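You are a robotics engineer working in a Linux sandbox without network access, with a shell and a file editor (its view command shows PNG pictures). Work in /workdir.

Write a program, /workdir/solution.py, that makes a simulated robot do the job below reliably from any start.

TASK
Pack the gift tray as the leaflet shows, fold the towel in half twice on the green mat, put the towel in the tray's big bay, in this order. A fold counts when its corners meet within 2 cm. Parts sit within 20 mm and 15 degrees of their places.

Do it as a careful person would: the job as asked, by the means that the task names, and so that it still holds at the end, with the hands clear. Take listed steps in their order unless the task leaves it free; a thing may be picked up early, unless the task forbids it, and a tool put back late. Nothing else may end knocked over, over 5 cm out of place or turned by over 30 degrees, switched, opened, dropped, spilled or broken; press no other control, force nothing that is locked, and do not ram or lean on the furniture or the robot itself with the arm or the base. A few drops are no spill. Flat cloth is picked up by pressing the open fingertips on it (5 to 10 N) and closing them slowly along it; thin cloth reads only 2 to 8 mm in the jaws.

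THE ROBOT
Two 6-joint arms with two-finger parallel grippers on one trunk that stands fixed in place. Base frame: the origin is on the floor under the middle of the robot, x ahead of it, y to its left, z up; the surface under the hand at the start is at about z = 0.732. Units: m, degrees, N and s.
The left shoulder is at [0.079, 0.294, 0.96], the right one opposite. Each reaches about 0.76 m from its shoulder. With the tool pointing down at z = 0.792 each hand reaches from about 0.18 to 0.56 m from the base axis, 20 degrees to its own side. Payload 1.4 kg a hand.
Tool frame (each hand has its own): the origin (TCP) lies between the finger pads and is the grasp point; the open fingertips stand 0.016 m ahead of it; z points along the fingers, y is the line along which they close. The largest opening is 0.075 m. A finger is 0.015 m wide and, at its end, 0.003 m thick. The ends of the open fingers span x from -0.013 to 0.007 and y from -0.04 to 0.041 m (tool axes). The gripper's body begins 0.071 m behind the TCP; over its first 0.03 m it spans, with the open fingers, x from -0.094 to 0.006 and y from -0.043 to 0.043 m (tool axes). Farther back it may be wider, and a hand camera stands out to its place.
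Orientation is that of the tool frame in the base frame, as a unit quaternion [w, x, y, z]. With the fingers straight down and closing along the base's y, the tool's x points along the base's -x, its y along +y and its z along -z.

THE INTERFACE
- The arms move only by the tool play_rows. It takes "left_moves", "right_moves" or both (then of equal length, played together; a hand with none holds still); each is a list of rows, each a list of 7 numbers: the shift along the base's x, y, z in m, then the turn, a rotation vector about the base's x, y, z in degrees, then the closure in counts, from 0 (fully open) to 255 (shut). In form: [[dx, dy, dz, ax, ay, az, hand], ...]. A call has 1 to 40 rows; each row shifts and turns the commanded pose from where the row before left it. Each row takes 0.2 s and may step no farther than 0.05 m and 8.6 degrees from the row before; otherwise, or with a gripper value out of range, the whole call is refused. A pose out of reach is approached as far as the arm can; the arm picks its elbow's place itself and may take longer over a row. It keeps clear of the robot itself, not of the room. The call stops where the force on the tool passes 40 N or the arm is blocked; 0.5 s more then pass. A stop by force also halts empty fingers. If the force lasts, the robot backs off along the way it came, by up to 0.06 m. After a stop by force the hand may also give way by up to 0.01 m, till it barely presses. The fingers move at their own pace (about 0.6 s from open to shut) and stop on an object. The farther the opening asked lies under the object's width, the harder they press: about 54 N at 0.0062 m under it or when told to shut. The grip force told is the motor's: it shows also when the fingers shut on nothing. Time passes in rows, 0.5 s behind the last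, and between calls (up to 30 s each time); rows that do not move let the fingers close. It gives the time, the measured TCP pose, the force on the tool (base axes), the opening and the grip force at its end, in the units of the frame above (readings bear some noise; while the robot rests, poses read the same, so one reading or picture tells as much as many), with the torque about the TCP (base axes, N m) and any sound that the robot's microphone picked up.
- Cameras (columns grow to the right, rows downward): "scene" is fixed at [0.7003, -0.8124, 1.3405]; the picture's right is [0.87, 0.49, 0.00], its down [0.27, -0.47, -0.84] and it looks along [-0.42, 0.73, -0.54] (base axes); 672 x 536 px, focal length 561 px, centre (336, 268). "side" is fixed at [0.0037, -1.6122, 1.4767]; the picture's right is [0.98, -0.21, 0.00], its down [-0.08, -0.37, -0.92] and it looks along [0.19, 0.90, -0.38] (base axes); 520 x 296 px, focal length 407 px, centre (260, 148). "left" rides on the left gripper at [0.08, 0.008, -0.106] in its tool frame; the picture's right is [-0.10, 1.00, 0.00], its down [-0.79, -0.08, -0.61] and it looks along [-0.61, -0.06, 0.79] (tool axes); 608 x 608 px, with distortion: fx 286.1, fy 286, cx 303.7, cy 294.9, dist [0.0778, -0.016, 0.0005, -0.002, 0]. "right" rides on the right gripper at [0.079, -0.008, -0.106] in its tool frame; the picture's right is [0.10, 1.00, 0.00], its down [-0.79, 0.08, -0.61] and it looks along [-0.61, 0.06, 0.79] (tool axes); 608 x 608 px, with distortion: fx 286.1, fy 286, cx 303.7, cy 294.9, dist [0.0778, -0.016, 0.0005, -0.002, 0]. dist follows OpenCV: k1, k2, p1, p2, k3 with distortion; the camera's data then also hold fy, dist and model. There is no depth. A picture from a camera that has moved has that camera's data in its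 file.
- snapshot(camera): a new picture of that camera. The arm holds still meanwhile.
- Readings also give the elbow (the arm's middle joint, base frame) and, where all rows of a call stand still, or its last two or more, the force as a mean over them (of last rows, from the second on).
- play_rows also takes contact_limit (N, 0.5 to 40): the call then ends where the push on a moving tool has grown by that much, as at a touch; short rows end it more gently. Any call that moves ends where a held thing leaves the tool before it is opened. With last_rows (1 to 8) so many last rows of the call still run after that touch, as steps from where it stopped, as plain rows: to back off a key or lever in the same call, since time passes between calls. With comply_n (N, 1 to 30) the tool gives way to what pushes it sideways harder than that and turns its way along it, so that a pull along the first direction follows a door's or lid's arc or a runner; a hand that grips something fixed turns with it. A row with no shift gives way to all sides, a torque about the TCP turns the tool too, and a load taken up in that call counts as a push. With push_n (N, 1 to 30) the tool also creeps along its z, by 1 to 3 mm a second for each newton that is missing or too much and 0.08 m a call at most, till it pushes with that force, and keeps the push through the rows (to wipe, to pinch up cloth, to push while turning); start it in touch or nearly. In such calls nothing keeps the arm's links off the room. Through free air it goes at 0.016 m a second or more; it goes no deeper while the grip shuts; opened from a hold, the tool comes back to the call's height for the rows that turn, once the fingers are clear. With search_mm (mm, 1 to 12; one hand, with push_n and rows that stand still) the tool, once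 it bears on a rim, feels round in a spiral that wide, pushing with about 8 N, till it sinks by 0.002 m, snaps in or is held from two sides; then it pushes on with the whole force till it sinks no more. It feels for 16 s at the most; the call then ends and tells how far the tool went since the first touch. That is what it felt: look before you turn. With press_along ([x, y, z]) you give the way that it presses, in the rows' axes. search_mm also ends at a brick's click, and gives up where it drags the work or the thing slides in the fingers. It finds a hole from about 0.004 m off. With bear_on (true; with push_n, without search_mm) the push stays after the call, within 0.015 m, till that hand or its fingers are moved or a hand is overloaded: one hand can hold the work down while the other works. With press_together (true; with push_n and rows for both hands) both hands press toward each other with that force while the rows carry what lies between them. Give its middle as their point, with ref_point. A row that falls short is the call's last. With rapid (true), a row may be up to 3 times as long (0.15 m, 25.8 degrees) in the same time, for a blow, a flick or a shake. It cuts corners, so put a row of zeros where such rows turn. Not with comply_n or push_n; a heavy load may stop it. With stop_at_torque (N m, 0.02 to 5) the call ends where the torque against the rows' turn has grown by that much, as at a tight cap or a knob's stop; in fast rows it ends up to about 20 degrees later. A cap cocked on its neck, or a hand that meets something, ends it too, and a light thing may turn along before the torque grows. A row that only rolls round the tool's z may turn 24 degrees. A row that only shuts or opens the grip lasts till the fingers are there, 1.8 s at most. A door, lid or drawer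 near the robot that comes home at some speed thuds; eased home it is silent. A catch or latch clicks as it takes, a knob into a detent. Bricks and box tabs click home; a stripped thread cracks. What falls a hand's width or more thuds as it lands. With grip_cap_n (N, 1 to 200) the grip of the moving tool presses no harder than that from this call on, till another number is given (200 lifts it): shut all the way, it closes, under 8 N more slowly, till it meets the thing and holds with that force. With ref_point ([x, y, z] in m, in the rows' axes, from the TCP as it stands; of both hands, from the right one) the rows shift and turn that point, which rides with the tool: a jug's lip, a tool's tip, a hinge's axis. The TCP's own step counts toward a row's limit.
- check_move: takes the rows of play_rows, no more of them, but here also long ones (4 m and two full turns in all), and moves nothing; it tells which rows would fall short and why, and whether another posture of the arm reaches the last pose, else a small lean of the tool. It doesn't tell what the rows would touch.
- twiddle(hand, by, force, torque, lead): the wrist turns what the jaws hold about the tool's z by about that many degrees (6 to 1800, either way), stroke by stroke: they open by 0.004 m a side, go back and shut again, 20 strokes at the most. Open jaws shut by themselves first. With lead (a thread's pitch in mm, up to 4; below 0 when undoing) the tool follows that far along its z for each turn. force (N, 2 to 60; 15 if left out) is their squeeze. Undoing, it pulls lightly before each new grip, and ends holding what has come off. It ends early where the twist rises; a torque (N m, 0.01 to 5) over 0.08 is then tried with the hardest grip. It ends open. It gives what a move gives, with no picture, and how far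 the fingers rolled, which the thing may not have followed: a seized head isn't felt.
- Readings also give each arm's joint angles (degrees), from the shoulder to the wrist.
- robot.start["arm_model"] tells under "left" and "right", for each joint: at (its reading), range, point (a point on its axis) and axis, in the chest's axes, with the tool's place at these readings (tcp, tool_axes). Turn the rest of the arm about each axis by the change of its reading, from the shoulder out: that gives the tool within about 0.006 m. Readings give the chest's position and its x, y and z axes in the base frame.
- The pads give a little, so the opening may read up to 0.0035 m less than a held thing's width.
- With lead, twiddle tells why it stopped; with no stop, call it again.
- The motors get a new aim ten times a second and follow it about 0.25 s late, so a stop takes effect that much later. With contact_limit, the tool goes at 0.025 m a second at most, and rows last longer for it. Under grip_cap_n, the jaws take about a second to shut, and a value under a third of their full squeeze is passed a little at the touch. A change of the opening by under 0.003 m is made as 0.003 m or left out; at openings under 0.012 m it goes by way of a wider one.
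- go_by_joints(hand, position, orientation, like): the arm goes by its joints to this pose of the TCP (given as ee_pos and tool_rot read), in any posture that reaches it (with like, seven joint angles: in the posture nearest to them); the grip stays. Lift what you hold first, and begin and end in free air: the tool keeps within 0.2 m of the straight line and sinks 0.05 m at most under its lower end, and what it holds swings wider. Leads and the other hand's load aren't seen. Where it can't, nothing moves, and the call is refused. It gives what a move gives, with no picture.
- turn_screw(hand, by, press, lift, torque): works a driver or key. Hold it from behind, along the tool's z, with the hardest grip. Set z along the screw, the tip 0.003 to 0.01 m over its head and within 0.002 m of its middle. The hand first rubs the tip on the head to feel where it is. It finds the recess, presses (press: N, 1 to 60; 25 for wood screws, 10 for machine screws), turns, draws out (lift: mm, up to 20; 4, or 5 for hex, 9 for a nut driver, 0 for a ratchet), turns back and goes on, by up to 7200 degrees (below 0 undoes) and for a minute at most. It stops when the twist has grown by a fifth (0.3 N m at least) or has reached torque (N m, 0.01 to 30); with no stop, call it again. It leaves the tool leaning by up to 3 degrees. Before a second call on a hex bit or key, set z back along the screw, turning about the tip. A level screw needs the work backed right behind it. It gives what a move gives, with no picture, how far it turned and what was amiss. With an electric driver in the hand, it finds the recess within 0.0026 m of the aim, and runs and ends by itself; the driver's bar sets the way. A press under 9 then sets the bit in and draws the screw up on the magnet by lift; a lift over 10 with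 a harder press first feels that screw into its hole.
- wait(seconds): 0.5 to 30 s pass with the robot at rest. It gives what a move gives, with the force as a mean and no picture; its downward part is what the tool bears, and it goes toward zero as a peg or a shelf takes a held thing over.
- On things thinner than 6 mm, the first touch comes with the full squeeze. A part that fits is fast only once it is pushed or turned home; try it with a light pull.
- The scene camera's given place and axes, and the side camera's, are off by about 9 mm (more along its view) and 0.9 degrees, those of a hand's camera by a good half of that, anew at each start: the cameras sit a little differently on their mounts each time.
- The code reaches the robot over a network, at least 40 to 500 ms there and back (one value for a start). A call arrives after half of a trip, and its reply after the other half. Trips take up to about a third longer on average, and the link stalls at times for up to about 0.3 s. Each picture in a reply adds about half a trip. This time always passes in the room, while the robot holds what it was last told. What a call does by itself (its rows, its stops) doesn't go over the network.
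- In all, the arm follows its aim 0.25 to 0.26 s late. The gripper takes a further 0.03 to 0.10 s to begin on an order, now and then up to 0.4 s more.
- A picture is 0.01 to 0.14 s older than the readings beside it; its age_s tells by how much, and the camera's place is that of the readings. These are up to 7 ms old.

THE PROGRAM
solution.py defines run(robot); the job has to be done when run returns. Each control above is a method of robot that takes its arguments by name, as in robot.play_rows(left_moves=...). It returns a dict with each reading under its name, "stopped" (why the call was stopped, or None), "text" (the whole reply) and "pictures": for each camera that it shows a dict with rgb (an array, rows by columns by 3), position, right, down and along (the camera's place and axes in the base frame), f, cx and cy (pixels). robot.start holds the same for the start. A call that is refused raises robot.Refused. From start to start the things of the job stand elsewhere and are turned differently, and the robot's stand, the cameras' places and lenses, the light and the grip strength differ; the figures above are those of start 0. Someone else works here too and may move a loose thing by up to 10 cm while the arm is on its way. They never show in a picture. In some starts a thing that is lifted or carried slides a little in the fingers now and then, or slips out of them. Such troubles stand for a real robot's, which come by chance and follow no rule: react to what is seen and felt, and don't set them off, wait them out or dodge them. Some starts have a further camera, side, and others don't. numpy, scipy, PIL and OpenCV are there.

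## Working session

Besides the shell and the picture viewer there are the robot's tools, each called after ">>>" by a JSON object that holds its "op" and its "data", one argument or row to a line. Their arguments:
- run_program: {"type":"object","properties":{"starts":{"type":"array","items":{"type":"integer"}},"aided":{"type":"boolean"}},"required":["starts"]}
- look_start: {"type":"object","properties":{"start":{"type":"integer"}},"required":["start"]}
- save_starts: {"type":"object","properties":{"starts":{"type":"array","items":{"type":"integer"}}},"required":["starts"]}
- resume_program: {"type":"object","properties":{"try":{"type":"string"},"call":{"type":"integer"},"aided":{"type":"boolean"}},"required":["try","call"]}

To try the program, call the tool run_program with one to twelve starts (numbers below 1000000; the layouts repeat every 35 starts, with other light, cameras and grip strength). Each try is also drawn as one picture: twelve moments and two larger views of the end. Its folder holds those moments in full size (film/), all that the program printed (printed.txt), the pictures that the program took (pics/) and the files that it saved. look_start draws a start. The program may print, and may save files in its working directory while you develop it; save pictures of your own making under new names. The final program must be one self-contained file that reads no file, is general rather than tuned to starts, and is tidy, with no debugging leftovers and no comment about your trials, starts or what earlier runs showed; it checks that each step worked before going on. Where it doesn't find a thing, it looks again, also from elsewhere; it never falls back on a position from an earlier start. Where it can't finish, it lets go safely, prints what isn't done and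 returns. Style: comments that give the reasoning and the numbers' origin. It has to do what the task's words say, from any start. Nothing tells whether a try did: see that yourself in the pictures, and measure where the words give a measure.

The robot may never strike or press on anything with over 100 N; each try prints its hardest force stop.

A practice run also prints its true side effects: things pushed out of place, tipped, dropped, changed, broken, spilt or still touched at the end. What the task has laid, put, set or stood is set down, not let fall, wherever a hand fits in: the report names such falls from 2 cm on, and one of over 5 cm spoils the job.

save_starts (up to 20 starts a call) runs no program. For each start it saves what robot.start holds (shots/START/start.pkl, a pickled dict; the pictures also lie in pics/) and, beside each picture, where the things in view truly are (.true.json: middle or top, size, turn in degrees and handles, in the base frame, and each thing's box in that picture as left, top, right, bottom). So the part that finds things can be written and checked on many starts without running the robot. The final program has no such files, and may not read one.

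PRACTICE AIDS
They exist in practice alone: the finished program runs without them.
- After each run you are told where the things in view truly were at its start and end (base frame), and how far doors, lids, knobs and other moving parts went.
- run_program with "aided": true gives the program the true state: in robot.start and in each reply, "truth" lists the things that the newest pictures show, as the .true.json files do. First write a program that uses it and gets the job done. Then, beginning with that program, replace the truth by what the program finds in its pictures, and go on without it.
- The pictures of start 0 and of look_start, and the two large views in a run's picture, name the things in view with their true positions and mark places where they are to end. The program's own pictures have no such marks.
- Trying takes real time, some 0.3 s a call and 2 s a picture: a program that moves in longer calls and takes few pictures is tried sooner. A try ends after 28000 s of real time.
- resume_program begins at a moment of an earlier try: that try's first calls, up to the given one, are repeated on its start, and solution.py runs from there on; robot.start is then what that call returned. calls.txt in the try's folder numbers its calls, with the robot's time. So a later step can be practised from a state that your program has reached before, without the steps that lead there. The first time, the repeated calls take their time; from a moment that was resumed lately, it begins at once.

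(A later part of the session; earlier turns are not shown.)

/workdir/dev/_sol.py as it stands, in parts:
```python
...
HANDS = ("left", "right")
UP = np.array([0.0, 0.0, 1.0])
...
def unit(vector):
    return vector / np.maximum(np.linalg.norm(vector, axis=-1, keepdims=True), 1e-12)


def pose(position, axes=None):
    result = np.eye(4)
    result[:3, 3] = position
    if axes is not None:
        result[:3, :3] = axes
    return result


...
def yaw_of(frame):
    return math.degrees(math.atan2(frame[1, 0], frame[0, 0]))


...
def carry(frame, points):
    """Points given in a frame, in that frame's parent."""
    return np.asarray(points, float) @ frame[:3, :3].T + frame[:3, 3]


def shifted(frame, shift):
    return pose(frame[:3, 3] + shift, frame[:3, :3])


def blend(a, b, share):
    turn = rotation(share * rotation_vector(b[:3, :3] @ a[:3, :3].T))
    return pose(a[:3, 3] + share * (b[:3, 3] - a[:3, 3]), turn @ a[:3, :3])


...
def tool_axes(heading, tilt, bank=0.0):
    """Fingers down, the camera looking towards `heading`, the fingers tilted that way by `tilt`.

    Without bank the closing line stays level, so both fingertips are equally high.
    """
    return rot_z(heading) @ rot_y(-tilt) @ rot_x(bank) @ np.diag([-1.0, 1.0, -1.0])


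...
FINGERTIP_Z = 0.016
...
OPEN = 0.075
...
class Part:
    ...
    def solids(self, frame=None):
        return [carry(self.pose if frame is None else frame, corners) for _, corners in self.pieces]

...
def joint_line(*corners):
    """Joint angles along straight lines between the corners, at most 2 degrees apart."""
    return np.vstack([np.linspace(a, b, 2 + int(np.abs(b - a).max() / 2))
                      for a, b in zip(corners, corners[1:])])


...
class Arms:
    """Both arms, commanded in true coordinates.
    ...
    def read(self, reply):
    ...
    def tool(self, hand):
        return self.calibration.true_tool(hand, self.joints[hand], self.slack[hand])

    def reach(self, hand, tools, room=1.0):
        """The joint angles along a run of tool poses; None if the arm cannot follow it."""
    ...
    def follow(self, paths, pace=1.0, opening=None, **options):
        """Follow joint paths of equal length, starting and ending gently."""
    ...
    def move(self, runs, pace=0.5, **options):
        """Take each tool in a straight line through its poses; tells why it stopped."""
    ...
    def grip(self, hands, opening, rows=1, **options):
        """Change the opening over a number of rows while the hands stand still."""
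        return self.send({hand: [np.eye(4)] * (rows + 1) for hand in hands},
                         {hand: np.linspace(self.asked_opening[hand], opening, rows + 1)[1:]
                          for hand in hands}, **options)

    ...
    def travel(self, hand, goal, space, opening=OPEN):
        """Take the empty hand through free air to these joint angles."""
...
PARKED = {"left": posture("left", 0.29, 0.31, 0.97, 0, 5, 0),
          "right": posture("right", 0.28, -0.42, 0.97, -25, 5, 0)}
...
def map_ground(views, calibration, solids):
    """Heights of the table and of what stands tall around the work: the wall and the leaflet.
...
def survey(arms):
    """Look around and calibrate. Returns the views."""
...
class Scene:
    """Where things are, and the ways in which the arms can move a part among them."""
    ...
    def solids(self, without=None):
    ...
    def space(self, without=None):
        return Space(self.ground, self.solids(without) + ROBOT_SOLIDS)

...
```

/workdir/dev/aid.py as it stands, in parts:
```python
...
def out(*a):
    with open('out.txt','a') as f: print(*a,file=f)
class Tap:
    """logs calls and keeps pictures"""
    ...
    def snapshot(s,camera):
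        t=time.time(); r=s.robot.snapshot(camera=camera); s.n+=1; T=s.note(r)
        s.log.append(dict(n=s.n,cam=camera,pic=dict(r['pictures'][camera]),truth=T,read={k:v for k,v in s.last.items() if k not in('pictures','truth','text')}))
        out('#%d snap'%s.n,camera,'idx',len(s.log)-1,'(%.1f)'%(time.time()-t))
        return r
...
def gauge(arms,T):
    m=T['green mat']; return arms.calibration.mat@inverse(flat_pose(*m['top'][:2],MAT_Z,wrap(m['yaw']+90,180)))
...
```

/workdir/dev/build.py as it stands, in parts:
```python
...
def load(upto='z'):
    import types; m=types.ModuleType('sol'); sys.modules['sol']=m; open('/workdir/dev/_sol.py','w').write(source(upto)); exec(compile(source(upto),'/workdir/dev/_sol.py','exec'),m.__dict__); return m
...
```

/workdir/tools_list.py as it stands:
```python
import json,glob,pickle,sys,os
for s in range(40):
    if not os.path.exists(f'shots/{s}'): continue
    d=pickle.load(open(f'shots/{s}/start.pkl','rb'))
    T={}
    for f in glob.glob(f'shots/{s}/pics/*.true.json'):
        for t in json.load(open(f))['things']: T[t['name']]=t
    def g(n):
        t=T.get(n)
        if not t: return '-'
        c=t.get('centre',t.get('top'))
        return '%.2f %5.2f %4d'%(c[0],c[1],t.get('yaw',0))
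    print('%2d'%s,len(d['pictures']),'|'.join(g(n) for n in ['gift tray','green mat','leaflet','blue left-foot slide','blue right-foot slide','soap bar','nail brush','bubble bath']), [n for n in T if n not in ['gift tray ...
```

```bash
cd /workdir; cat src/g_sight.py src/h_plan.py; cat dev/aid.py dev/ld.py dev/build.py
```

```text
# ---------------------------------------------------------------------------------------------
# Finding the parts
# ---------------------------------------------------------------------------------------------

def model_edges(view, part, frame, spacing=4.0):
    """Points on the part's colour boundaries as the view would show them.

    Returns them in the part's frame, their outward normals in the picture, and their colours.
    """
    labels = np.zeros((view.height, view.width), np.uint8)
    points, normals, colours = [], [], []
    for colour, corners in part.pieces:
        pixels = view.project(carry(frame, corners))
        fill_hull(labels, pixels, COLOURS.index(colour) + 1)
        ring = cv2.convexHull(pixels.astype(np.float32), returnPoints=False).ravel()
        ring = np.append(ring, ring[0])
        sides = np.diff(pixels[ring], axis=0)
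        marks = np.r_[0, np.linalg.norm(sides, axis=1).cumsum()]
        at = np.arange(spacing / 2, marks[-1], max(spacing, marks[-1] / 400))
        points.append(np.array([np.interp(at, marks, column) for column in corners[ring].T]).T)
        along = unit(sides)[np.searchsorted(marks, at) - 1]
        normals.append(np.c_[along[:, 1], -along[:, 0]])
        colours.append(np.full(len(at), COLOURS.index(colour)))
    points, normals, colours = np.vstack(points), np.vstack(normals), np.concatenate(colours)
    beside = view.project(carry(frame, points))[:, None] + normals[:, None] * np.array([[-2], [2]])
    beside = np.round(beside).astype(int)
    keep = ((beside >= 0) & (beside < (view.width, view.height))).all((1, 2))
    columns, rows = beside[keep].T
    keep[keep] = ((labels[rows[0], columns[0]] == colours[keep] + 1)
                  & (labels[rows[1], columns[1]] != colours[keep] + 1) & view.clear[rows, columns].all(0))
    return points[keep], normals[keep], colours[keep]


# ---------------------------------------------------------------------------------------------
# Planning how a part is moved
# ---------------------------------------------------------------------------------------------

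HOVER = 0.060            # above the grip: the fingers are clear and the camera has the part in view
RELEASE_SPARE = 0.004    # the jaws open this much wider than the part to let it go
# How much wider than the part the jaws open to take it, the margin kept to its neighbours, and
# what settling for less costs.
APPROACHES = ((0.020, 0.006, 0.0), (0.014, 0.003, 1.5), (0.009, 0.002, 4.0), (0.006, 0.0, 7.0))
CARRY_LIFTS = (0.025, 0.045, 0.075, 0.095, 0.12)     # lowest first: what slips should not fall far
RELAY_COST = 3.0

Plan = collections.namedtuple("Plan", "cost hand grip opening goal")


class Scene:
    """Where things are, and the ways in which the arms can move a part among them."""

    def __init__(self, arms):
        self.arms = arms
        self.parts = make_parts()
        self.ground = np.full(FINE_GRID.shape, TABLE_Z, np.float32)

    def solids(self, without=None):
        calibration = self.arms.calibration
        solids = [carry(calibration.tray, corners) for corners in TRAY_SOLIDS]
        solids.append(carry(calibration.mat, box_corners((*-MAT_HALF, -0.002), (*MAT_HALF, 0))))
        solids.append(carry(calibration.mat, box_corners((*-TOWEL_HALF, 0), (*TOWEL_HALF, TOWEL_Z - MAT_Z))))
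        for part in self.parts:
            if part is not without and part.pose is not None:
                solids += part.solids()
        return solids

    def space(self, without=None):
        return Space(self.ground, self.solids(without) + ROBOT_SOLIDS)

    def places(self, part):
        """The poses in the tray that look as the leaflet shows the part, with their costs.

        Where the hand does not fit in, a small part may be let go of askew or a few mm up.
        """
        leeway = [(0, 0, 0, 0)]
        if len(part.turns) == 2:
            leeway += [(x, z, yaw, 3 + 0.5 * (z + abs(yaw)) - 0.2 * x)
                       for x, z, yaw in itertools.product((0, -3), (0, 3, 7), (0, -5, 5))]
        frames = [self.arms.calibration.tray @ flat_pose(*part.place + (x * 1e-3, 0), z * 1e-3, turn + yaw)
                  for x, z, yaw, _ in leeway for turn in part.turns]
        return np.array(frames), np.repeat([cost for *_, cost in leeway], len(part.turns)).astype(float)

    def relays(self, part):
        """Poses on the towel where one hand can leave a part for the other, with their costs."""
        frames, costs = [], []
        for x, y, yaw in itertools.product(np.arange(-0.09, 0.1, 0.03), np.arange(-0.15, 0.16, 0.05),
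                                           range(0, 360, 20) if len(part.turns) < 4 else range(0, 360, 15)):
            frame = flat_pose(x, y, TOWEL_Z - MAT_Z, yaw)
            if (np.abs(carry(frame, part.corners)[:, :2]) < TOWEL_HALF - 0.012).all():
                frames.append(self.arms.calibration.mat @ frame)
                costs.append(5 * math.hypot(x, y))
        return np.array(frames), np.array(costs)

    def strain(self, hand, frames, grips):
        """For each frame and grip, how awkward the arm's posture is; infinite if out of reach."""
        tools = frames[:, None] @ grips
        joints = self.arms.calibration.rough_joints(hand, tools)
        room = joint_room(joints)
        tilt = np.degrees(np.arcsin(np.clip(-tools[..., 2, 0], -1, 1)))
        cost = (((tilt - 18) / 20) ** 2 + (joints[..., 5] / 70) ** 2 + (tools[..., 2, 1] / 0.15) ** 2
                + 20 / np.maximum(room, 1))
        return np.where((room > 3) & (tools[..., 2, 2] < -0.5), cost, np.inf)

    def fits(self, hand, tool, opening, space, margin):
        """Whether the arm can come straight down to this pose, the jaws this far open."""
        path = self.arms.reach(hand, [tool, shifted(tool, HOVER * UP)])
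        return path is not None and self.arms.headroom(hand, path[0], space, margin, opening) > 0.001

    def approach(self, hand, part, frame, grip, space):
        """The opening with which this grip can be taken, and its cost; None if it cannot."""
        width = part.width(grip)
        for spare, margin, cost in APPROACHES if width < OPEN else ():
            opening = min(width + spare, OPEN)
            if self.fits(hand, frame @ part.grips[grip], opening, space, margin):
                return opening, cost + max(0.0, width - 0.061) * 500
        return None

    def releases(self, hand, part, frame, grip, space):
        """Whether there is room to set the part down there and to let go."""
        width = part.width(grip)
        return width < OPEN and self.fits(hand, frame @ part.grips[grip], width + RELEASE_SPARE, space, 0.0)

    def carry_path(self, hand, start, goal, load, width, space):
        """The lowest free way from above one tool pose to above another, as joint angles."""
        base = ARM_BASE[hand] * (1, 1, 0)
        bearings = [math.degrees(math.atan2(tool[1, 3] - base[1], tool[0, 3] - base[0]))
                    for tool in (start, goal)]
        ends = [inverse(pose(base, rot_z(bearing))) @ tool for bearing, tool in zip(bearings, (start, goal))]
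        count = 6 + int(abs(bearings[1] - bearings[0]) / 2 + len(pose_line(*ends)) / 2)
        # The arm swings, and seen from it the tool goes in a line, bowed in or out if need be.
        # Swinging first takes the hand away from the wall; swinging last, from the leaflet.
        orders = (((0, 1), (0, 1)), ((0, 0.7), (0.35, 1)), ((0.35, 1), (0, 0.7)))
        for lift, bow, (swing, line) in itertools.product(CARRY_LIFTS, (0.0, -0.06, 0.06), orders):
            tools = [pose(base + lift * UP, rot_z(np.interp(share, swing, bearings)))
                     @ shifted(blend(*ends, np.interp(share, line, (0, 1))),
                               (bow * math.sin(math.pi * share), 0, 0))
                     for share in np.linspace(0, 1, count)]
            if (joint_room(self.arms.calibration.rough_joints(hand, np.array(tools))) > 1).all():
                path = self.arms.reach(hand, tools, room=0.0)
                if path is not None and self.arms.is_free(hand, path, space, width, load):
                    return path
        return None

    def plan(self, hand, part, start, goals, goal_costs, space):
        """The cheapest way for one hand to move the part to one of the goals; None if none."""
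        picks = self.strain(hand, start[None], part.grips)[0] + part.grip_costs
        grips = np.flatnonzero(picks < picks.min() + 20)
        if not len(grips) or not len(goals):
            return None
        costs = picks[grips] + self.strain(hand, goals, part.grips[grips]) + goal_costs[:, None]
        best, failures = None, 0
        for column in np.argsort(costs.min(0)):
            grip, ranking = grips[column], np.argsort(costs[:, column])
            if costs[ranking[0], column] >= (best.cost if best else np.inf) or failures > 12:
                break
            approach = self.approach(hand, part, start, grip, space)
            for row in ranking[:20] if approach else []:
                cost, tool = costs[row, column] + approach[1], goals[row] @ part.grips[grip]
                if cost >= (best.cost if best else np.inf) or not self.releases(hand, part, goals[row], grip, space):
                    continue
                load = carry(inverse(part.grips[grip]), part.surface)
                if self.carry_path(hand, start @ part.grips[grip], tool, load, part.width(grip), space) is None:
                    failures += 1
                    break
                best = Plan(cost, hand, grip, approach[0], goals[row])
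        return best

    def next_move(self, part):
        """Straight into the tray if the right hand can do that well, else by way of the towel."""
        space, (places, place_costs) = self.space(without=part), self.places(part)
        direct = self.plan("right", part, part.pose, places, place_costs, space)
        # The best grips for the last move tell what it would cost to go on from each relay.
        square = np.flatnonzero(part.grip_costs < 4)
        endings = self.strain("right", places, part.grips[square]) + part.grip_costs[square] + place_costs[:, None]
        grips = {}
        for row, column in zip(*np.unravel_index(np.argsort(endings, axis=None), endings.shape)):
            if len(grips) == 24 or endings[row, column] > min(grips.values(), default=50) + 3:
                break
            if self.releases("right", part, places[row], square[column], space):
                grips.setdefault(square[column], endings[row, column])
        if not grips:
            return direct
        relays, costs = self.relays(part)
        costs += RELAY_COST + (self.strain("right", relays, part.grips[list(grips)]) + list(grips.values())).min(1)
        useful = costs < min(direct.cost if direct else np.inf, costs.min() + 6)
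        plans = [self.plan(hand, part, part.pose, relays[useful], costs[useful], space) for hand in HANDS]
        return min((plan for plan in plans + [direct] if plan), default=None)
# ---- development harness (never part of the final program)
import pickle, time, traceback
np.set_printoptions(linewidth=220,suppress=True,precision=4)
def out(*a):
    with open('out.txt','a') as f: print(*a,file=f)
class Tap:
    """logs calls and keeps pictures"""
    def __init__(s,robot):
        s.robot=robot; s.start=robot.start; s.Refused=robot.Refused; s.log=[]; s.last=robot.start; s.T={}; s.n=0; s.t0=time.time(); s.note(robot.start)
    def note(s,r):
        T=r.get('truth') or []; T=T['things'] if isinstance(T,dict) else T
        for t in T: s.T[t['name']]=t
        return T
    def play_rows(s,**k):
        t=time.time(); r=s.robot.play_rows(**k); s.last=r; s.n+=1
        hs=[h for h in HANDS if h+'_moves' in k]
        out('#%d t%.1f (%.0f+%.1f)'%(s.n,r['t'],t-s.t0,time.time()-t),len(k[hs[0]+'_moves']),{a:b for a,b in k.items() if 'moves' not in a} or '',*[x for h in hs for x in (h[0],r[h+'_ee_pos'],np.delete(r[h+'_joint angles'],2).round().astype(int),'F',r[h+'_contact_force'],'w',r[h+'_gripper_width'],r[h+'_grasp_force'])],r['stopped'] or '', [l for l in r['text'].split('\n') if 'sound' in l.lower() or 'heard' in l.lower()] or '')
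        return r
    def snapshot(s,camera):
        t=time.time(); r=s.robot.snapshot(camera=camera); s.n+=1; T=s.note(r)
        s.log.append(dict(n=s.n,cam=camera,pic=dict(r['pictures'][camera]),truth=T,read={k:v for k,v in s.last.items() if k not in('pictures','truth','text')}))
        out('#%d snap'%s.n,camera,'idx',len(s.log)-1,'(%.1f)'%(time.time()-t))
        return r
    def save(s,**extra):
        pickle.dump(dict(log=s.log,T=s.T,**extra),open('log.pkl','wb'))
_pic=Arms.picture
def _picture(self,hand):
    v=_pic(self,hand); self.robot.log[-1].update(joints=v.joints,slack=v.slack,opening=v.opening,view=None); return v
Arms.picture=_picture
def gauge(arms,T):
    m=T['green mat']; return arms.calibration.mat@inverse(flat_pose(*m['top'][:2],MAT_Z,wrap(m['yaw']+90,180)))
NAMES=['blue left-foot slide','blue right-foot slide','soap bar','nail brush','bubble bath']
def run(robot):
    tap=Tap(robot); arms=Arms(tap)
    try: experiment(tap,arms)
    except Exception: out(traceback.format_exc()); print(traceback.format_exc()[-1200:])
    tap.save(state=arms.calibration.state,cov=arms.calibration.covariance,gains=arms.gains)
import os; os.environ['OMP_NUM_THREADS']='1'
import build,pickle,time; build.load('y'); from sol import *
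np.set_printoptions(linewidth=220,suppress=True,precision=4)
class FakeRobot:
    def __init__(s,start): s.start=start
def load(run):
    d=pickle.load(open(f'/workdir/runs/{run}/log.pkl','rb')); arms=Arms(FakeRobot(d['log'][0]['read']))
    arms.calibration.state=d['state']; arms.calibration.covariance=d['cov']; arms.gains=d['gains']; V=[]
    for e in d['log']:
        if e['cam'] in HANDS: v=arms.prepare(View(e['pic'],e['cam'],e['joints'],e['slack'],e['opening']))
        else: v=View(e['pic']); v.classify(np.ones(3))
        v.e=e; V.append(v)
    m=d['T'].get('green mat'); G=arms.calibration.mat@inverse(flat_pose(*m['top'][:2],MAT_Z,wrap(m['yaw']+90,180))) if m else None
    return arms,V,d,G
NAMES=['blue left-foot slide','blue right-foot slide','soap bar','nail brush','bubble bath']
def crop(v,c,size,out=300,img=None):
    u=v.project(np.array([c]))[0]; z=((c-v.camera[:3,3])@v.camera[:3,2]); k=out/(size*286/z*(1+.5*np.sum(((u-v.centre)/286)**2)))
    M=np.array([[k,0,out/2-k*u[0]],[0,k,out/2-k*u[1]]]); return cv2.warpAffine(v.rgb if img is None else img,M,(out,out),flags=cv2.INTER_CUBIC),M
def sheet(ims,cols,name='m'):
    ims=list(ims); ims+=[np.zeros_like(ims[0])]*(-len(ims)%cols)
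    cv2.imwrite(f'/workdir/pics/{name}.png',np.vstack([np.hstack(ims[i:i+cols]) for i in range(0,len(ims),cols)])[:,:,::-1])
import glob,sys
def source(upto='z'):
    return ''.join(open(f).read() for f in sorted(glob.glob('/workdir/src/[a-z]_*.py')) if f.split('/')[-1][0]<=upto)
def load(upto='z'):
    import types; m=types.ModuleType('sol'); sys.modules['sol']=m; open('/workdir/dev/_sol.py','w').write(source(upto)); exec(compile(source(upto),'/workdir/dev/_sol.py','exec'),m.__dict__); return m
if __name__=='__main__':
    s=source()
    for f in sys.argv[1:]: s+='\n'+open('/workdir/dev/'+f).read()
    open('/workdir/solution.py','w').write(s)
```

View /workdir/start0/pics/000_scene.png

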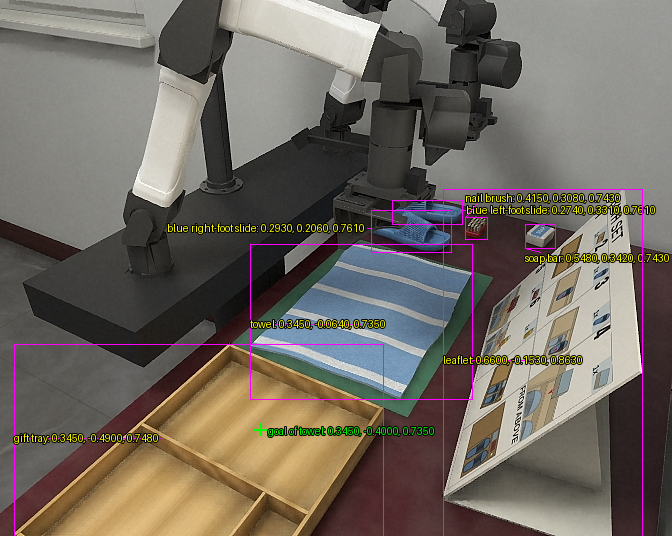

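```bash
cd /workdir; cat dev/t_plan.py dev/t_col.py dev/e3.py dev/allplan.sh; python3 tools_list.py | head -80
```

```text
from ld import *
import json,glob,sys
def truth(s):
    T={}
    for k in (s,s+35):
        for f in glob.glob(f'../shots/{k}/pics/*.true.json'):
            for t in json.load(open(f))['things']: T[t['name']]=t
    return T
def setup(s):
    T=truth(s); arms=Arms(FakeRobot(pickle.load(open(f'../shots/{s}/start.pkl','rb')))); m=T['green mat']['top']
    arms.calibration.state[48:]=[m[0]*1e3,m[1]*1e3,0,m[0]*1e3,m[1]*1e3-425,0]; sc=Scene(arms)
    X,Y=np.moveaxis(FINE_GRID.points,2,0); g=sc.ground; g[Y>m[1]+.497]=TALL
    L=T.get('leaflet',dict(centre=[m[0]+.30,m[1]-.2],yaw=-90)); loc=FINE_GRID.local(flat_pose(*L['centre'][:2],0,L['yaw']+90))
    k=(abs(loc[...,1])<.215)&(loc[...,0]>-.1); g[k]=TABLE_Z+2.5*(loc[...,0][k]+.1)
    for p,n in zip(sc.parts,NAMES): t=T[n]; p.pose=flat_pose(*t['centre'][:2],t['foot_top_z'][0],t['yaw']+(90 if 'slide' in n else 0))
    return sc
def desc(p,pl):
    g=p.grips[pl.grip]; tilt=np.degrees(np.arcsin(-g[2,0])); pin=(g[:3,3]+g[:3,:3]@PINCH)*1e3
    return '%s c%.1f t%d h%d pin(%d,%d,%d) w%d o%d'%(pl.hand[0],pl.cost,tilt,round(np.degrees(np.arctan2(-g[0,1],g[1,1]))*-1*-1),*pin.round(),p.width(pl.grip)*1e3,pl.opening*1e3)
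def why(sc,p):
    sp=sc.space(without=p); st=sc.strain('left',p.pose[None],p.grips)[0]; gs=np.flatnonzero(np.isfinite(st))
    ok=[g for g in gs if sc.approach('left',p,p.pose,g,sp)]
    bare=Space(sc.ground,ROBOT_SOLIDS); ok2=[g for g in gs if sc.approach('left',p,p.pose,g,bare)]
    bare=Space(np.full_like(sc.ground,TABLE_Z),[]); ok3=[g for g in gs if sc.approach('left',p,p.pose,g,bare)]
    pl=sc.places(p)[0][0]; e=sc.strain('right',pl[None],p.grips)[0]; fin=[g for g in np.flatnonzero(np.isfinite(e))]; rel=[g for g in fin if sc.releases('right',p,pl,g,sp)]
    return f'({p.pose[0,3]:.2f},{p.pose[1,3]:.2f},{yaw_of(p.pose):.0f}) ik {len(gs)} table {len(ok3)} walls {len(ok2)} all {len(ok)} | end ik {len(fin)} rel {len(rel)}'
if __name__=='__main__':
  for s in map(int,sys.argv[1:]):
    sc=setup(s); t=time.time(); L=[]
    for p in sc.parts:
        txt=p.name[:7]+':'
        for k in range(3):
            pl=sc.next_move(p)
            if pl is None: txt+=' NONE!!! '+why(sc,p); break
            txt+=' '+desc(p,pl); p.pose=pl.goal
            if np.linalg.norm(pl.goal[:3,3]-sc.places(p)[0][0][:3,3])>.001 and pl.goal[1,3]<sc.arms.calibration.tray[1,3]: txt+=' LEEWAY'+str(((pl.goal[:3,3]-sc.places(p)[0][0][:3,3])*1e3).round())+str(round(yaw_of(pl.goal)))
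            if np.linalg.norm(pl.goal[:3,3]-sc.places(p)[0][0][:3,3])<.012: break
            txt+=' ->(%.2f,%.2f,%d)'%(*pl.goal[:2,3],yaw_of(pl.goal))
        p.pose=sc.places(p)[0][0]; L.append(txt)
        if p.name=='brush': p.pose=shifted(p.pose,(0,.01,0))
    print(s,'%.0fs'%(time.time()-t),'\n   '.join(L),flush=True)
from ld import *
import sol
sol.COLOURS=['blue','white','red','cream','yellow']
parts=make_parts(); S={}
for r in ('007_start0','007_start24','007_start21'):
    arms,V,d,G=load(r)
    for v in V:
        n=v.e.get('part')
        if not n: continue
        p=parts[NAMES.index(n)]; t=d['T'][n]; F=G@flat_pose(*t['centre'][:2],TABLE_Z,t['yaw']+(90 if 'slide' in n else 0))
        lab=np.zeros((608,608),np.uint8)
        for c,k in p.pieces: fill_hull(lab,v.project(carry(F,k)),sol.COLOURS.index(c)+1)
        for i,c in enumerate(sol.COLOURS):
            m=(cv2.erode((lab==i+1).astype(np.uint8),disc(4))>0)&v.clear
            if m.any(): S.setdefault((p.name[-5:],c),[]).append(np.c_[v.shares[m],v.brightness[m]])
        m=grown(lab,25)&~grown(lab,6)&v.clear&opened(v.table,2); S.setdefault(('bg','table'),[]).append(np.c_[v.shares[m],v.brightness[m]])
    for v in V[:15]:
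        for nm,F,half,cl in (('towel',arms.calibration.mat,MAT_HALF-.05,v.blue),('stripe',arms.calibration.mat,MAT_HALF-.05,~v.blue&(v.brightness>400)),('wood',arms.calibration.tray,TRAY_HALF-.01,v.wood)):
            lab=np.zeros((608,608),np.uint8); c=carry(F,np.array([(1,1,0),(1,-1,0),(-1,1,0),(-1,-1,0)])*np.r_[half,0])
            if ((c-v.camera[:3,3])@v.camera[:3,2]).min()<.05: continue
            fill_hull(lab,v.project(c),1); m=(cv2.erode((lab*cl).astype(np.uint8),disc(2))>0)&v.clear; S.setdefault(('bg',nm),[]).append(np.c_[v.shares[m],v.brightness[m]][::7])
for k,a in S.items():
    a=np.vstack(a); f=np.c_[a[:,0]-a[:,1],a[:,1]-a[:,2],a[:,3]]
    print(k,len(a),'r-g',np.percentile(f[:,0],[2,20,50,80,98]).round(3),'g-b',np.percentile(f[:,1],[2,20,50,80,98]).round(3),'br',np.percentile(f[:,2],[2,20,50,80,98]).round())
def experiment(tap,arms):
    views,ground=survey(arms); C=arms.calibration
    out(C.state.round(1)); G=gauge(arms,tap.T); out('gauge',G[:3,3],yaw_of(G))
    cv2.imwrite('ground.png',np.clip((ground-.72)*800,0,255).astype(np.uint8)[::-1,::-1])
    sol=[PLATFORM]
    for n in NAMES:
        t=tap.T[n]; s=np.array(t['size']); sol.append(carry(G@flat_pose(*t['centre'],t['yaw']),box_surface(-s/2,s/2,1)))
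    space=Space(ground,sol); rng=np.random.default_rng(1)
    for n in NAMES:
        c=carry(G,tap.T[n]['centre']); b=math.degrees(math.atan2(c[1]-.3,c[0]-.06)); k=0
        for hd,el in ((0,5),(0,55),(70,55),(-70,55),(100,25),(-100,25)):
          for _ in range(60):
            d=rng.uniform(.17,.24) if 'slide' not in n else rng.uniform(.2,.28)
            R=tool_axes(b+hd+rng.uniform(-20,20),el-15+rng.uniform(-12,12)); ray=R@[-math.sin(.26),0,math.cos(.26)]
            tool=pose(c-ray*d-R@[.08,0,-.106],R); q=arms.reach('left',[tool],5)
            if q is None or arms.headroom('left',q,space,.015,OPEN)<.015 or arms.route('left',q[0],space,OPEN) is None: continue
            arms.travel('left',q[0],space); v=arms.picture('left'); tap.log[-1]['part']=n; C.refine([v],(3,2,1,1)); break
    arms.travel('left',PARKED['left'],space)
(python3 t_plan.py $(seq 0 17) > /tmp/a.txt &  python3 t_plan.py $(seq 18 34) > /tmp/b.txt; wait); cat /tmp/a.txt /tmp/b.txt | awk '/^[0-9]/{s=$1} /NONE|LEEWAY|h-*90 pin.18|c1[5-9]\.|c[2-9][0-9]\.|r c[6-9]/{print s, $0}'
 0 4 0.34 -0.49  -90|0.34 -0.07  -90|0.66 -0.15  -82|0.27  0.33   97|0.29  0.21  -92|0.55  0.34   80|0.41  0.31  -90|0.65  0.12   -3 [] [ 0.7  -0.81  1.34]
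 1 4 0.40 -0.49  -90|0.40 -0.07  -90|0.72 -0.29 -101|0.31  0.32 -104|0.32  0.19  -96|0.71  0.07  -62|0.46  0.22  149|0.56  0.22  -27 [] [ 0.02 -0.01  1.48]
 2 4 -|0.40 -0.01  -90|-|0.41  0.40  -91|0.31  0.29   97|0.61  0.27 -153|0.45  0.24  -88|0.60  0.18  -93 [] [ 0.7  -1.    1.64]
 3 4 0.34 -0.29  -90|0.34  0.14  -90|0.67  0.04  -99|0.29  0.52   84|0.26  0.39  -97|0.45  0.46  -72|0.48  0.54   82|0.59  0.33   44 [] [ 0.78 -0.48  1.44]
 4 4 0.40 -0.49  -90|0.40 -0.07  -90|-|0.39  0.33   77|0.32  0.21  -89|0.67  0.29  -77|0.51  0.20   87|0.66  0.13  -45 [] [ 0.05 -1.09  1.56]
 5 4 0.45 -0.34  -90|0.45  0.09  -90|-|0.43  0.48   65|0.35  0.35  -92|0.64  0.41  170|0.67  0.50   59|0.57  0.34  -60 [] [ 0.55 -0.69  1.41]
 6 4 0.40 -0.44  -90|0.40 -0.01  -90|0.70 -0.23  -96|0.43  0.40   94|0.31  0.28  -97|0.58  0.15  169|0.68  0.28   91|0.58  0.30   97 [] [ 0.66 -0.66  1.51]
 7 4 -|0.45 -0.01  -90|-|0.39  0.35   88|0.37  0.24  -93|0.67  0.23  135|0.40  0.44   90|0.68  0.14   74 [] [ 0.6  -0.71  1.45]
 8 4 -|0.34 -0.07  -90|0.65 -0.18  -94|0.28  0.32   87|0.27  0.20  -81|0.45  0.23 -102|0.46  0.33  126|0.56  0.28 -118 [] [ 0.7  -0.63  1.52]
 9 4 -|0.40 -0.01  -90|-|0.37  0.40 -113|0.36  0.27  -85|0.67  0.42   80|0.64  0.34   75|0.56  0.22 -112 [] [ 0.66 -0.62  1.6 ]
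10 4 -|0.40 -0.07  -90|-|0.29  0.37 -124|0.33  0.20  -86|0.61  0.22  -51|0.44  0.34   28|0.60  0.34  105 [] [ 0.67 -0.75  1.45]
11 4 0.34 -0.39  -90|0.34  0.04  -90|0.63 -0.14  -97|0.26  0.42   81|0.26  0.29  -89|0.61  0.19 -132|0.47  0.49   85|0.47  0.28  113 [] [ 0.68 -0.62  1.45]
12 4 0.40 -0.29  -90|0.40  0.14  -90|-|0.35  0.52   93|0.32  0.41  -93|0.62  0.40   55|0.63  0.55 -110|0.35  0.60  131 [] [ 0.21 -0.66  1.36]
13 4 -|0.45 -0.01  -90|-|0.35  0.43   99|0.45  0.28   92|0.67  0.28  174|0.56  0.41   43|0.64  0.41 -140 [] [ 0.09 -1.03  1.59]
14 4 -|0.45 -0.01  -90|-|0.45  0.40   83|0.42  0.26  -91|0.72  0.23  -22|0.63  0.36  144|0.57  0.29  179 [] [ 0.19 -0.73  1.41]
15 4 -|0.45 -0.01  -90|-|0.36  0.38   74|0.39  0.25  -92|0.55  0.41  110|0.64  0.28   24|0.66  0.18   13 [] [ 0.06 -1.4   1.75]
16 4 0.40 -0.44  -90|0.40 -0.01  -90|0.69 -0.21 -102|0.32  0.40 -104|0.32  0.26 -106|0.61  0.41  -92|0.49  0.42   44|0.68  0.29  -63 [] [-0.26 -0.5   1.43]
17 4 -|0.40 -0.01  -90|-|0.31  0.38   94|0.31  0.26 -103|0.68  0.28  113|0.53  0.34  100|0.46  0.28 -155 [] [ 0.12 -0.72  1.44]
18 4 -|0.45 -0.07  -90|-|0.39  0.35   86|0.36  0.22  -96|0.55  0.34   -1|0.61  0.24 -143|0.52  0.24 -169 [] [ 0.86 -0.44  1.59]
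19 4 -|0.49  0.04  -90|-|0.43  0.40   87|0.43  0.29  -91|0.61  0.36  -97|0.73  0.46    3|0.48  0.49   53 [] [ 0.55 -0.62  1.63]
20 4 -|0.45 -0.07  -90|-|0.40  0.31   87|0.36  0.19  -92|0.75  0.24  -20|0.41  0.39    1|0.55  0.25  -85 [] [ 0.93 -0.51  1.57]
21 4 0.49 -0.44  -90|0.49 -0.01  -90|-|0.41  0.35   88|0.43  0.25  -92|0.76  0.21  -59|0.65  0.31   73|0.36  0.43  175 [] [ 0.76 -0.74  1.97]
22 4 -|0.40 -0.01  -90|-|0.34  0.37   99|0.37  0.25  -98|0.64  0.40   29|0.65  0.30 -124|0.54  0.41  178 [] [ 0.54 -0.86  1.36]
23 4 -|0.49  0.09  -90|-|0.45  0.45   90|0.43  0.35  -92|0.77  0.28   59|0.65  0.36  -54|0.51  0.53  -95 [] [ 0.48 -0.54  1.6 ]
24 4 0.40 -0.29  -90|0.40  0.14  -90|-|0.63  0.44  -68|0.33  0.44  -90|0.69  0.59 -115|0.54  0.55  170|0.32  0.54 -175 [] [ 0.64 -0.37  1.71]
25 4 -|0.45 -0.07  -90|-|0.41  0.35   84|0.44  0.20  -92|0.67  0.18   -6|0.58  0.32  -62|0.65  0.27   36 [] [ 0.34 -0.84  1.36]
26 4 0.45 -0.39  -90|0.45  0.04  -90|-|0.37  0.45   78|0.40  0.30  -95|0.54  0.48   -7|0.57  0.32   56|0.71  0.25  -88 [] [ 0.77 -0.63  1.47]
27 4 0.40 -0.29  -90|0.40  0.14  -90|-|0.34  0.56  -71|0.27  0.42  -99|0.44  0.41   13|0.62  0.45 -132|0.61  0.32   57 [] [ 0.87 -0.15  1.67]
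28 4 -|0.45  0.04  -90|-|0.38  0.40   96|0.36  0.30  -88|0.53  0.38 -108|0.51  0.49 -176|0.61  0.31  -35 [] [ 0.47 -0.77  1.41]
29 4 0.45 -0.39  -90|0.45  0.04  -90|-|0.42  0.43  112|0.39  0.29  -92|0.74  0.29  -66|0.57  0.32 -164|0.65  0.27 -135 [] [ 0.8  -0.84  1.77]
30 4 0.45 -0.39  -90|0.45  0.04  -90|-|0.39  0.40   89|0.39  0.29  -91|0.64  0.28 -130|0.55  0.47    4|0.53  0.33  -24 [] [ 0.82 -0.86  1.7 ]
31 4 -|0.45 -0.01  -90|-|0.41  0.37   72|0.40  0.24  -96|0.62  0.23  155|0.71  0.40  -24|0.54  0.26  -85 [] [ 0.64 -0.82  1.4 ]
32 4 0.40 -0.44  -90|0.40 -0.01  -90|0.67 -0.34  -91|0.32  0.39  100|0.40  0.26  -96|0.68  0.14   19|0.55  0.31  166|0.51  0.42  179 [] [ 0.85 -0.73  1.37]
33 4 0.34 -0.29  -90|0.34  0.14  -90|-|0.29  0.54   73|0.29  0.41  -99|0.46  0.47  -29|0.44  0.56  134|0.61  0.30   58 [] [ 0.66 -0.42  1.62]
34 4 -|0.34 -0.01  -90|-|0.30  0.41  122|0.26  0.24  -93|0.56  0.11  -62|0.56  0.42  -52|0.49  0.34  -27 [] [ 0.8  -1.01  1.6 ]
35 4 -|0.34 -0.07  -90|0.66 -0.15  -82|0.27  0.33   97|0.29  0.21  -92|0.55  0.34   80|0.41  0.31  -90|0.65  0.12   -3 [] [ 0.76 -1.12  1.51]
36 4 0.40 -0.49  -90|0.40 -0.07  -90|-|0.31  0.32 -104|0.32  0.19  -96|0.71  0.07  -62|0.46  0.22  149|0.56  0.22  -27 [] [-0.43 -1.32  1.74]
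37 4 0.40 -0.44  -90|0.40 -0.01  -90|0.68 -0.30  -91|0.41  0.40  -91|0.31  0.29   97|0.61  0.27 -153|0.45  0.24  -88|0.60  0.18  -93 [] [ 0.81 -0.43  1.61]
38 4 0.34 -0.29  -90|0.34  0.14  -90|0.67  0.04  -99|0.29  0.52   84|0.26  0.39  -97|0.45  0.46  -72|0.48  0.54   82|0.59  0.33   44 [] [ 0.64 -0.47  1.55]
39 4 0.40 -0.49  -90|0.40 -0.07  -90|-|0.39  0.33   77|0.32  0.21  -89|0.67  0.29  -77|0.51  0.20   87|0.66  0.13  -45 [] [ 0.89 -0.35  1.64]
```

```bash
cd /workdir; cat >> dev/aid.py <<'EOF'
def checkpoint(tap,obj):
    class P(pickle.Pickler):
        def persistent_id(s,o):
            if o is tap: return 'tap'
            if isinstance(o,type) and o.__name__ in globals() and globals()[o.__name__] is o: return 'cls:'+o.__name__
    with open('ck_%d.pkl'%tap.n,'wb') as f: P(f).dump((obj,tap.T))
    out('CHECKPOINT',tap.n)
def restore(tap,run,n):
    class U(pickle.Unpickler):
        def persistent_load(s,p): return tap if p=='tap' else globals()[p[4:]]
    obj,T=U(open(f'/workdir/runs/{run}/ck_{n}.pkl','rb')).load(); tap.T={**T,**tap.T}; tap.n=n; return obj
EOF
python3 - <<'EOF'
import re
s=open('/workdir/dev/aid.py').read()
s=s.replace("""    tap=Tap(robot); arms=Arms(tap)
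    try: experiment(tap,arms)""","""    tap=Tap(robot); arms=Arms(tap)
    try: arms=experiment(tap,arms) or arms""")
open('/workdir/dev/aid.py','w').write(s)
EOF
cat > dev/tw.py <<'EOF'
def corners(tap,arms,label='',cam='scene'):
    tap.snapshot(camera=cam); t=tap.T['towel']; G=gauge(arms,tap.T)
    m=np.array(tap.T['green mat']['top'])
    c=np.array(t.get('own_corners') or t['corners'])
    out('TOWEL',label,((c-m)*1e3).round().astype(int).tolist(),{k:v for k,v in t.items() if k not in('own_corners','name','box','boxes','kind')} if label=='0' else '')
    return carry(G,c)
def tip_pose(p,heading,tilt,bank=0):
    R=tool_axes(heading,tilt,bank); return pose(np.array(p)-R@[0.003 if tilt>3 else -.003 if tilt<-3 else 0,0,FINGERTIP_Z],R)
def pinch(arms,tools,opening,space,force=7,rows=10):
    for h,t in tools.items(): arms.travel(h,arms.reach(h,[shifted(t,.04*UP)])[0],space,opening)
    arms.move({h:[t] for h,t in tools.items()},pace=.3)
    arms.grip(list(tools),opening,rows=6,push_n=force)
    arms.grip(list(tools),0,rows=rows,push_n=force)
    arms.grip(list(tools),0,rows=2)
    arms.move({h:[shifted(arms.tool(h),.025*UP)] for h in tools},pace=.3)
def arc(a,b,height,n=24,lo=0,hi=1):
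    return [shifted(blend(a,b,(1-math.cos(math.pi*s))/2),height*math.sin(math.pi*s)*UP) for s in np.linspace(0,1,n+1)[1:] if lo<s<=hi+1e-9]
EOF
cat > dev/e5.py <<'EOF'
def experiment(tap,arms):
    views=survey(arms); sc=Scene(arms); sc.ground=map_ground(views,arms.calibration,sc.solids())
    cv2.imwrite('ground.png',np.clip((sc.ground-.72)*800,0,255).astype(np.uint8)[::-1,::-1])
    c=corners(tap,arms,'0'); G=gauge(arms,tap.T); out('gauge',G[:3,3],yaw_of(G))
    checkpoint(tap,(arms,sc.ground))
EOF
python3 dev/build.py aid.py tw.py e5.py
```

```text
(no output)
```

>>> {"op": "run_program", "data": {
  "starts": [0,6],
  "aided": true
}}

```text
start 0: the program ran to its end; ended at 53 s after 35 calls; force stops 0; side effects: none; picture: runs/009_start0/film.png
truly, at the start (base frame, m): blue left-foot slide middle [0.274, 0.331, 0.761], turned 97.0 degrees; blue right-foot slide middle [0.293, 0.206, 0.761], turned -92.0 degrees; soap bar middle [0.548, 0.342, 0.743], turned 80.0 degrees; nail brush middle [0.415, 0.308, 0.743], turned -90.0 degrees; bubble bath middle [0.653, 0.123, 0.766], turned -3.0 degrees; towel middle [0.345, -0.064, 0.735], its own corners [[0.22, -0.267, 0.735], [0.482, -0.251, 0.736], [0.464, 0.131, 0.735], [0.202, 0.115, 0.735]], 100% lying open; green mat top [0.345, -0.065, 0.732], turned -90.0 degrees; tray's big bay top [0.345, -0.4, 0.735], turned -90.0 degrees; leaflet middle [0.66, -0.153, 0.863], turned -82.0 degrees; gift tray middle [0.345, -0.49, 0.748], turned -90.0 degrees
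truly, at the end (base frame, m): blue left-foot slide middle [0.274, 0.331, 0.761], turned 97.0 degrees; blue right-foot slide middle [0.293, 0.206, 0.761], turned -92.0 degrees; soap bar middle [0.548, 0.342, 0.743], turned 80.0 degrees; nail brush middle [0.415, 0.308, 0.743], turned -90.0 degrees; bubble bath middle [0.653, 0.123, 0.766], turned -3.0 degrees; towel middle [0.345, -0.064, 0.735], its own corners [[0.22, -0.267, 0.735], [0.482, -0.251, 0.736], [0.464, 0.131, 0.735], [0.202, 0.115, 0.735]], 100% lying open; green mat top [0.345, -0.065, 0.732], turned -90.0 degrees; tray's big bay top [0.345, -0.4, 0.735], turned -90.0 degrees; gift tray middle [0.345, -0.49, 0.748], turned -90.0 degrees; small grey right-foot slide middle [0.405, -0.767, 0.761], turned 93.0 degrees

start 6: the program ran to its end; ended at 54 s after 35 calls; force stops 0; side effects: none; picture: runs/009_start6/film.png
truly, at the start (base frame, m): blue left-foot slide middle [0.432, 0.399, 0.761], turned 94.0 degrees; blue right-foot slide middle [0.309, 0.284, 0.761], turned -97.0 degrees; soap bar middle [0.583, 0.154, 0.744], turned 169.0 degrees; nail brush middle [0.677, 0.275, 0.743], turned 91.0 degrees; bubble bath middle [0.585, 0.3, 0.766], turned 97.0 degrees; towel middle [0.395, -0.014, 0.735], its own corners [[0.27, -0.217, 0.735], [0.532, -0.201, 0.736], [0.514, 0.181, 0.735], [0.252, 0.165, 0.735]], 100% lying open; green mat top [0.395, -0.015, 0.732], turned -90.0 degrees; tray's big bay top [0.395, -0.35, 0.735], turned -90.0 degrees; gift tray middle [0.395, -0.44, 0.748], turned -90.0 degrees; leaflet middle [0.696, -0.231, 0.863], turned -96.0 degrees
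truly, at the end (base frame, m): blue left-foot slide middle [0.432, 0.399, 0.761], turned 94.0 degrees; blue right-foot slide middle [0.309, 0.284, 0.761], turned -97.0 degrees; soap bar middle [0.583, 0.154, 0.744], turned 169.0 degrees; nail brush middle [0.677, 0.275, 0.743], turned 91.0 degrees; bubble bath middle [0.585, 0.3, 0.766], turned 97.0 degrees; towel middle [0.395, -0.014, 0.735], its own corners [[0.27, -0.217, 0.735], [0.532, -0.201, 0.736], [0.514, 0.181, 0.735], [0.252, 0.165, 0.735]], 100% lying open; green mat top [0.395, -0.015, 0.732], turned -90.0 degrees; tray's big bay top [0.395, -0.35, 0.735], turned -90.0 degrees; gift tray middle [0.395, -0.44, 0.748], turned -90.0 degrees; small grey right-foot slide middle [0.455, -0.717, 0.761], turned 93.0 degrees
```

```bash
cd /workdir; ls runs/009_start0; tail -5 runs/009_start0/out.txt; tail -3 runs/009_start0/calls.txt; python3 -c "
import cv2,numpy as np
a=[cv2.imread(f'runs/009_start{s}/ground.png') for s in (0,6)]
cv2.imwrite('pics/m.png',cv2.resize(np.hstack(a),None,fx=.3,fy=.3))"
cat > dev/e6.py <<'EOF'
def experiment(tap,arms):
    arms,ground=restore(tap,'009_start0',35); sc=Scene(arms); sc.ground=ground; sp=sc.space()
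    c=corners(tap,arms,'flat'); # near-right, far-right, far-left, near-left
    ex=unit(c[1]-c[0]); ey=unit(c[3]-c[0]); ex[2]=ey[2]=0
    P={'right':(c[1]-.025*ex+.03*ey,c[0]+.025*ex+.03*ey),'left':(c[2]-.025*ex-.03*ey,c[3]+.025*ex-.03*ey)}
    pinch(arms,{h:tip_pose(P[h][0],2,10) for h in HANDS},.04,sp)
    corners(tap,arms,'pinched')
    A={h:arms.tool(h) for h in HANDS}; B={h:tip_pose(P[h][1]+.012*UP,2,-22) for h in HANDS}
    for lo,hi in ((0,.25),(.25,.5),(.5,.75),(.75,1)):
        arms.move({h:arc(A[h],B[h],.09,24,lo,hi) for h in HANDS},pace=.4); corners(tap,arms,str(hi))
    arms.grip(HANDS,.03,rows=4); corners(tap,arms,'open')
    arms.move({h:[shifted(arms.tool(h),(.03,0,.08))] for h in HANDS},pace=.4)
    for h in HANDS: arms.follow({h:joint_line(arms.joints[h],PARKED[h])},opening=OPEN)
    corners(tap,arms,'done'); checkpoint(tap,(arms,ground))
    return arms
EOF
python3 dev/build.py aid.py tw.py e6.py
```

```text
calls.txt
ck_35.pkl
film
film.png
ground.png
log.pkl
out.txt
pics
printed.txt
solution.py
#34 t49.5 (76+2.6) 10  r [0.2797, -0.4166, 0.9694] [-28   0 107  68  89  -3] F [-3.8, 1.6, -3.2] w 0.075 0.0  
#35 snap scene idx 15 (4.1)
TOWEL 0 [[-125, -202, 3], [137, -186, 4], [119, 196, 3], [-143, 180, 3]] {'centre': [0.345, -0.064, 0.735], 'corners': [[0.22, -0.267, 0.735], [0.482, -0.251, 0.736], [0.464, 0.131, 0.735], [0.202, 0.115, 0.735]], 'top_z': 0.737, 'lies_open': 1.0}
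gauge [ 0.0012 -0.0018  0.    ] -0.3418555100240122
CHECKPOINT 35
33 46.8 s snapshot
34 49.5 s play_rows
35 53.1 s snapshot
```

View /workdir/pics/m.png

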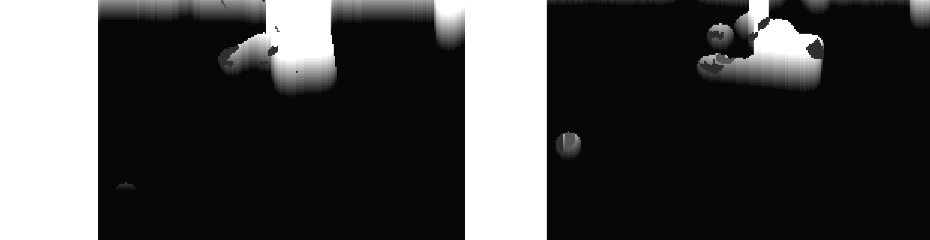

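>>> {"op": "resume_program", "data": {
  "try": "009_start0",
  "call": 35,
  "aided": true
}}

```text
start 0: the program ran to its end; ended at 91 s after 23 calls; force stops 0; side effects: none; picture: runs/010_start0/film.png
truly, at the start (base frame, m): blue left-foot slide middle [0.274, 0.331, 0.761], turned 97.0 degrees; blue right-foot slide middle [0.293, 0.206, 0.761], turned -92.0 degrees; soap bar middle [0.548, 0.342, 0.743], turned 80.0 degrees; nail brush middle [0.415, 0.308, 0.743], turned -90.0 degrees; bubble bath middle [0.653, 0.123, 0.766], turned -3.0 degrees; towel middle [0.345, -0.064, 0.735], its own corners [[0.22, -0.267, 0.735], [0.482, -0.251, 0.736], [0.464, 0.131, 0.735], [0.202, 0.115, 0.735]], 100% lying open; green mat top [0.345, -0.065, 0.732], turned -90.0 degrees; tray's big bay top [0.345, -0.4, 0.735], turned -90.0 degrees; leaflet middle [0.66, -0.153, 0.863], turned -82.0 degrees; gift tray middle [0.345, -0.49, 0.748], turned -90.0 degrees
truly, at the end (base frame, m): blue left-foot slide middle [0.274, 0.331, 0.761], turned 97.0 degrees; blue right-foot slide middle [0.293, 0.206, 0.761], turned -92.0 degrees; soap bar middle [0.548, 0.342, 0.743], turned 80.0 degrees; nail brush middle [0.415, 0.308, 0.743], turned -90.0 degrees; bubble bath middle [0.653, 0.123, 0.766], turned -3.0 degrees; towel middle [0.25, -0.069, 0.741], its own corners [[0.226, -0.266, 0.735], [0.264, -0.251, 0.749], [0.235, 0.101, 0.75], [0.214, 0.116, 0.735]], 44% lying open; green mat top [0.345, -0.065, 0.732], turned -90.0 degrees; tray's big bay top [0.345, -0.4, 0.735], turned -90.0 degrees; gift tray middle [0.345, -0.49, 0.748], turned -90.0 degrees; small grey right-foot slide middle [0.405, -0.767, 0.761], turned 93.0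 degrees
```

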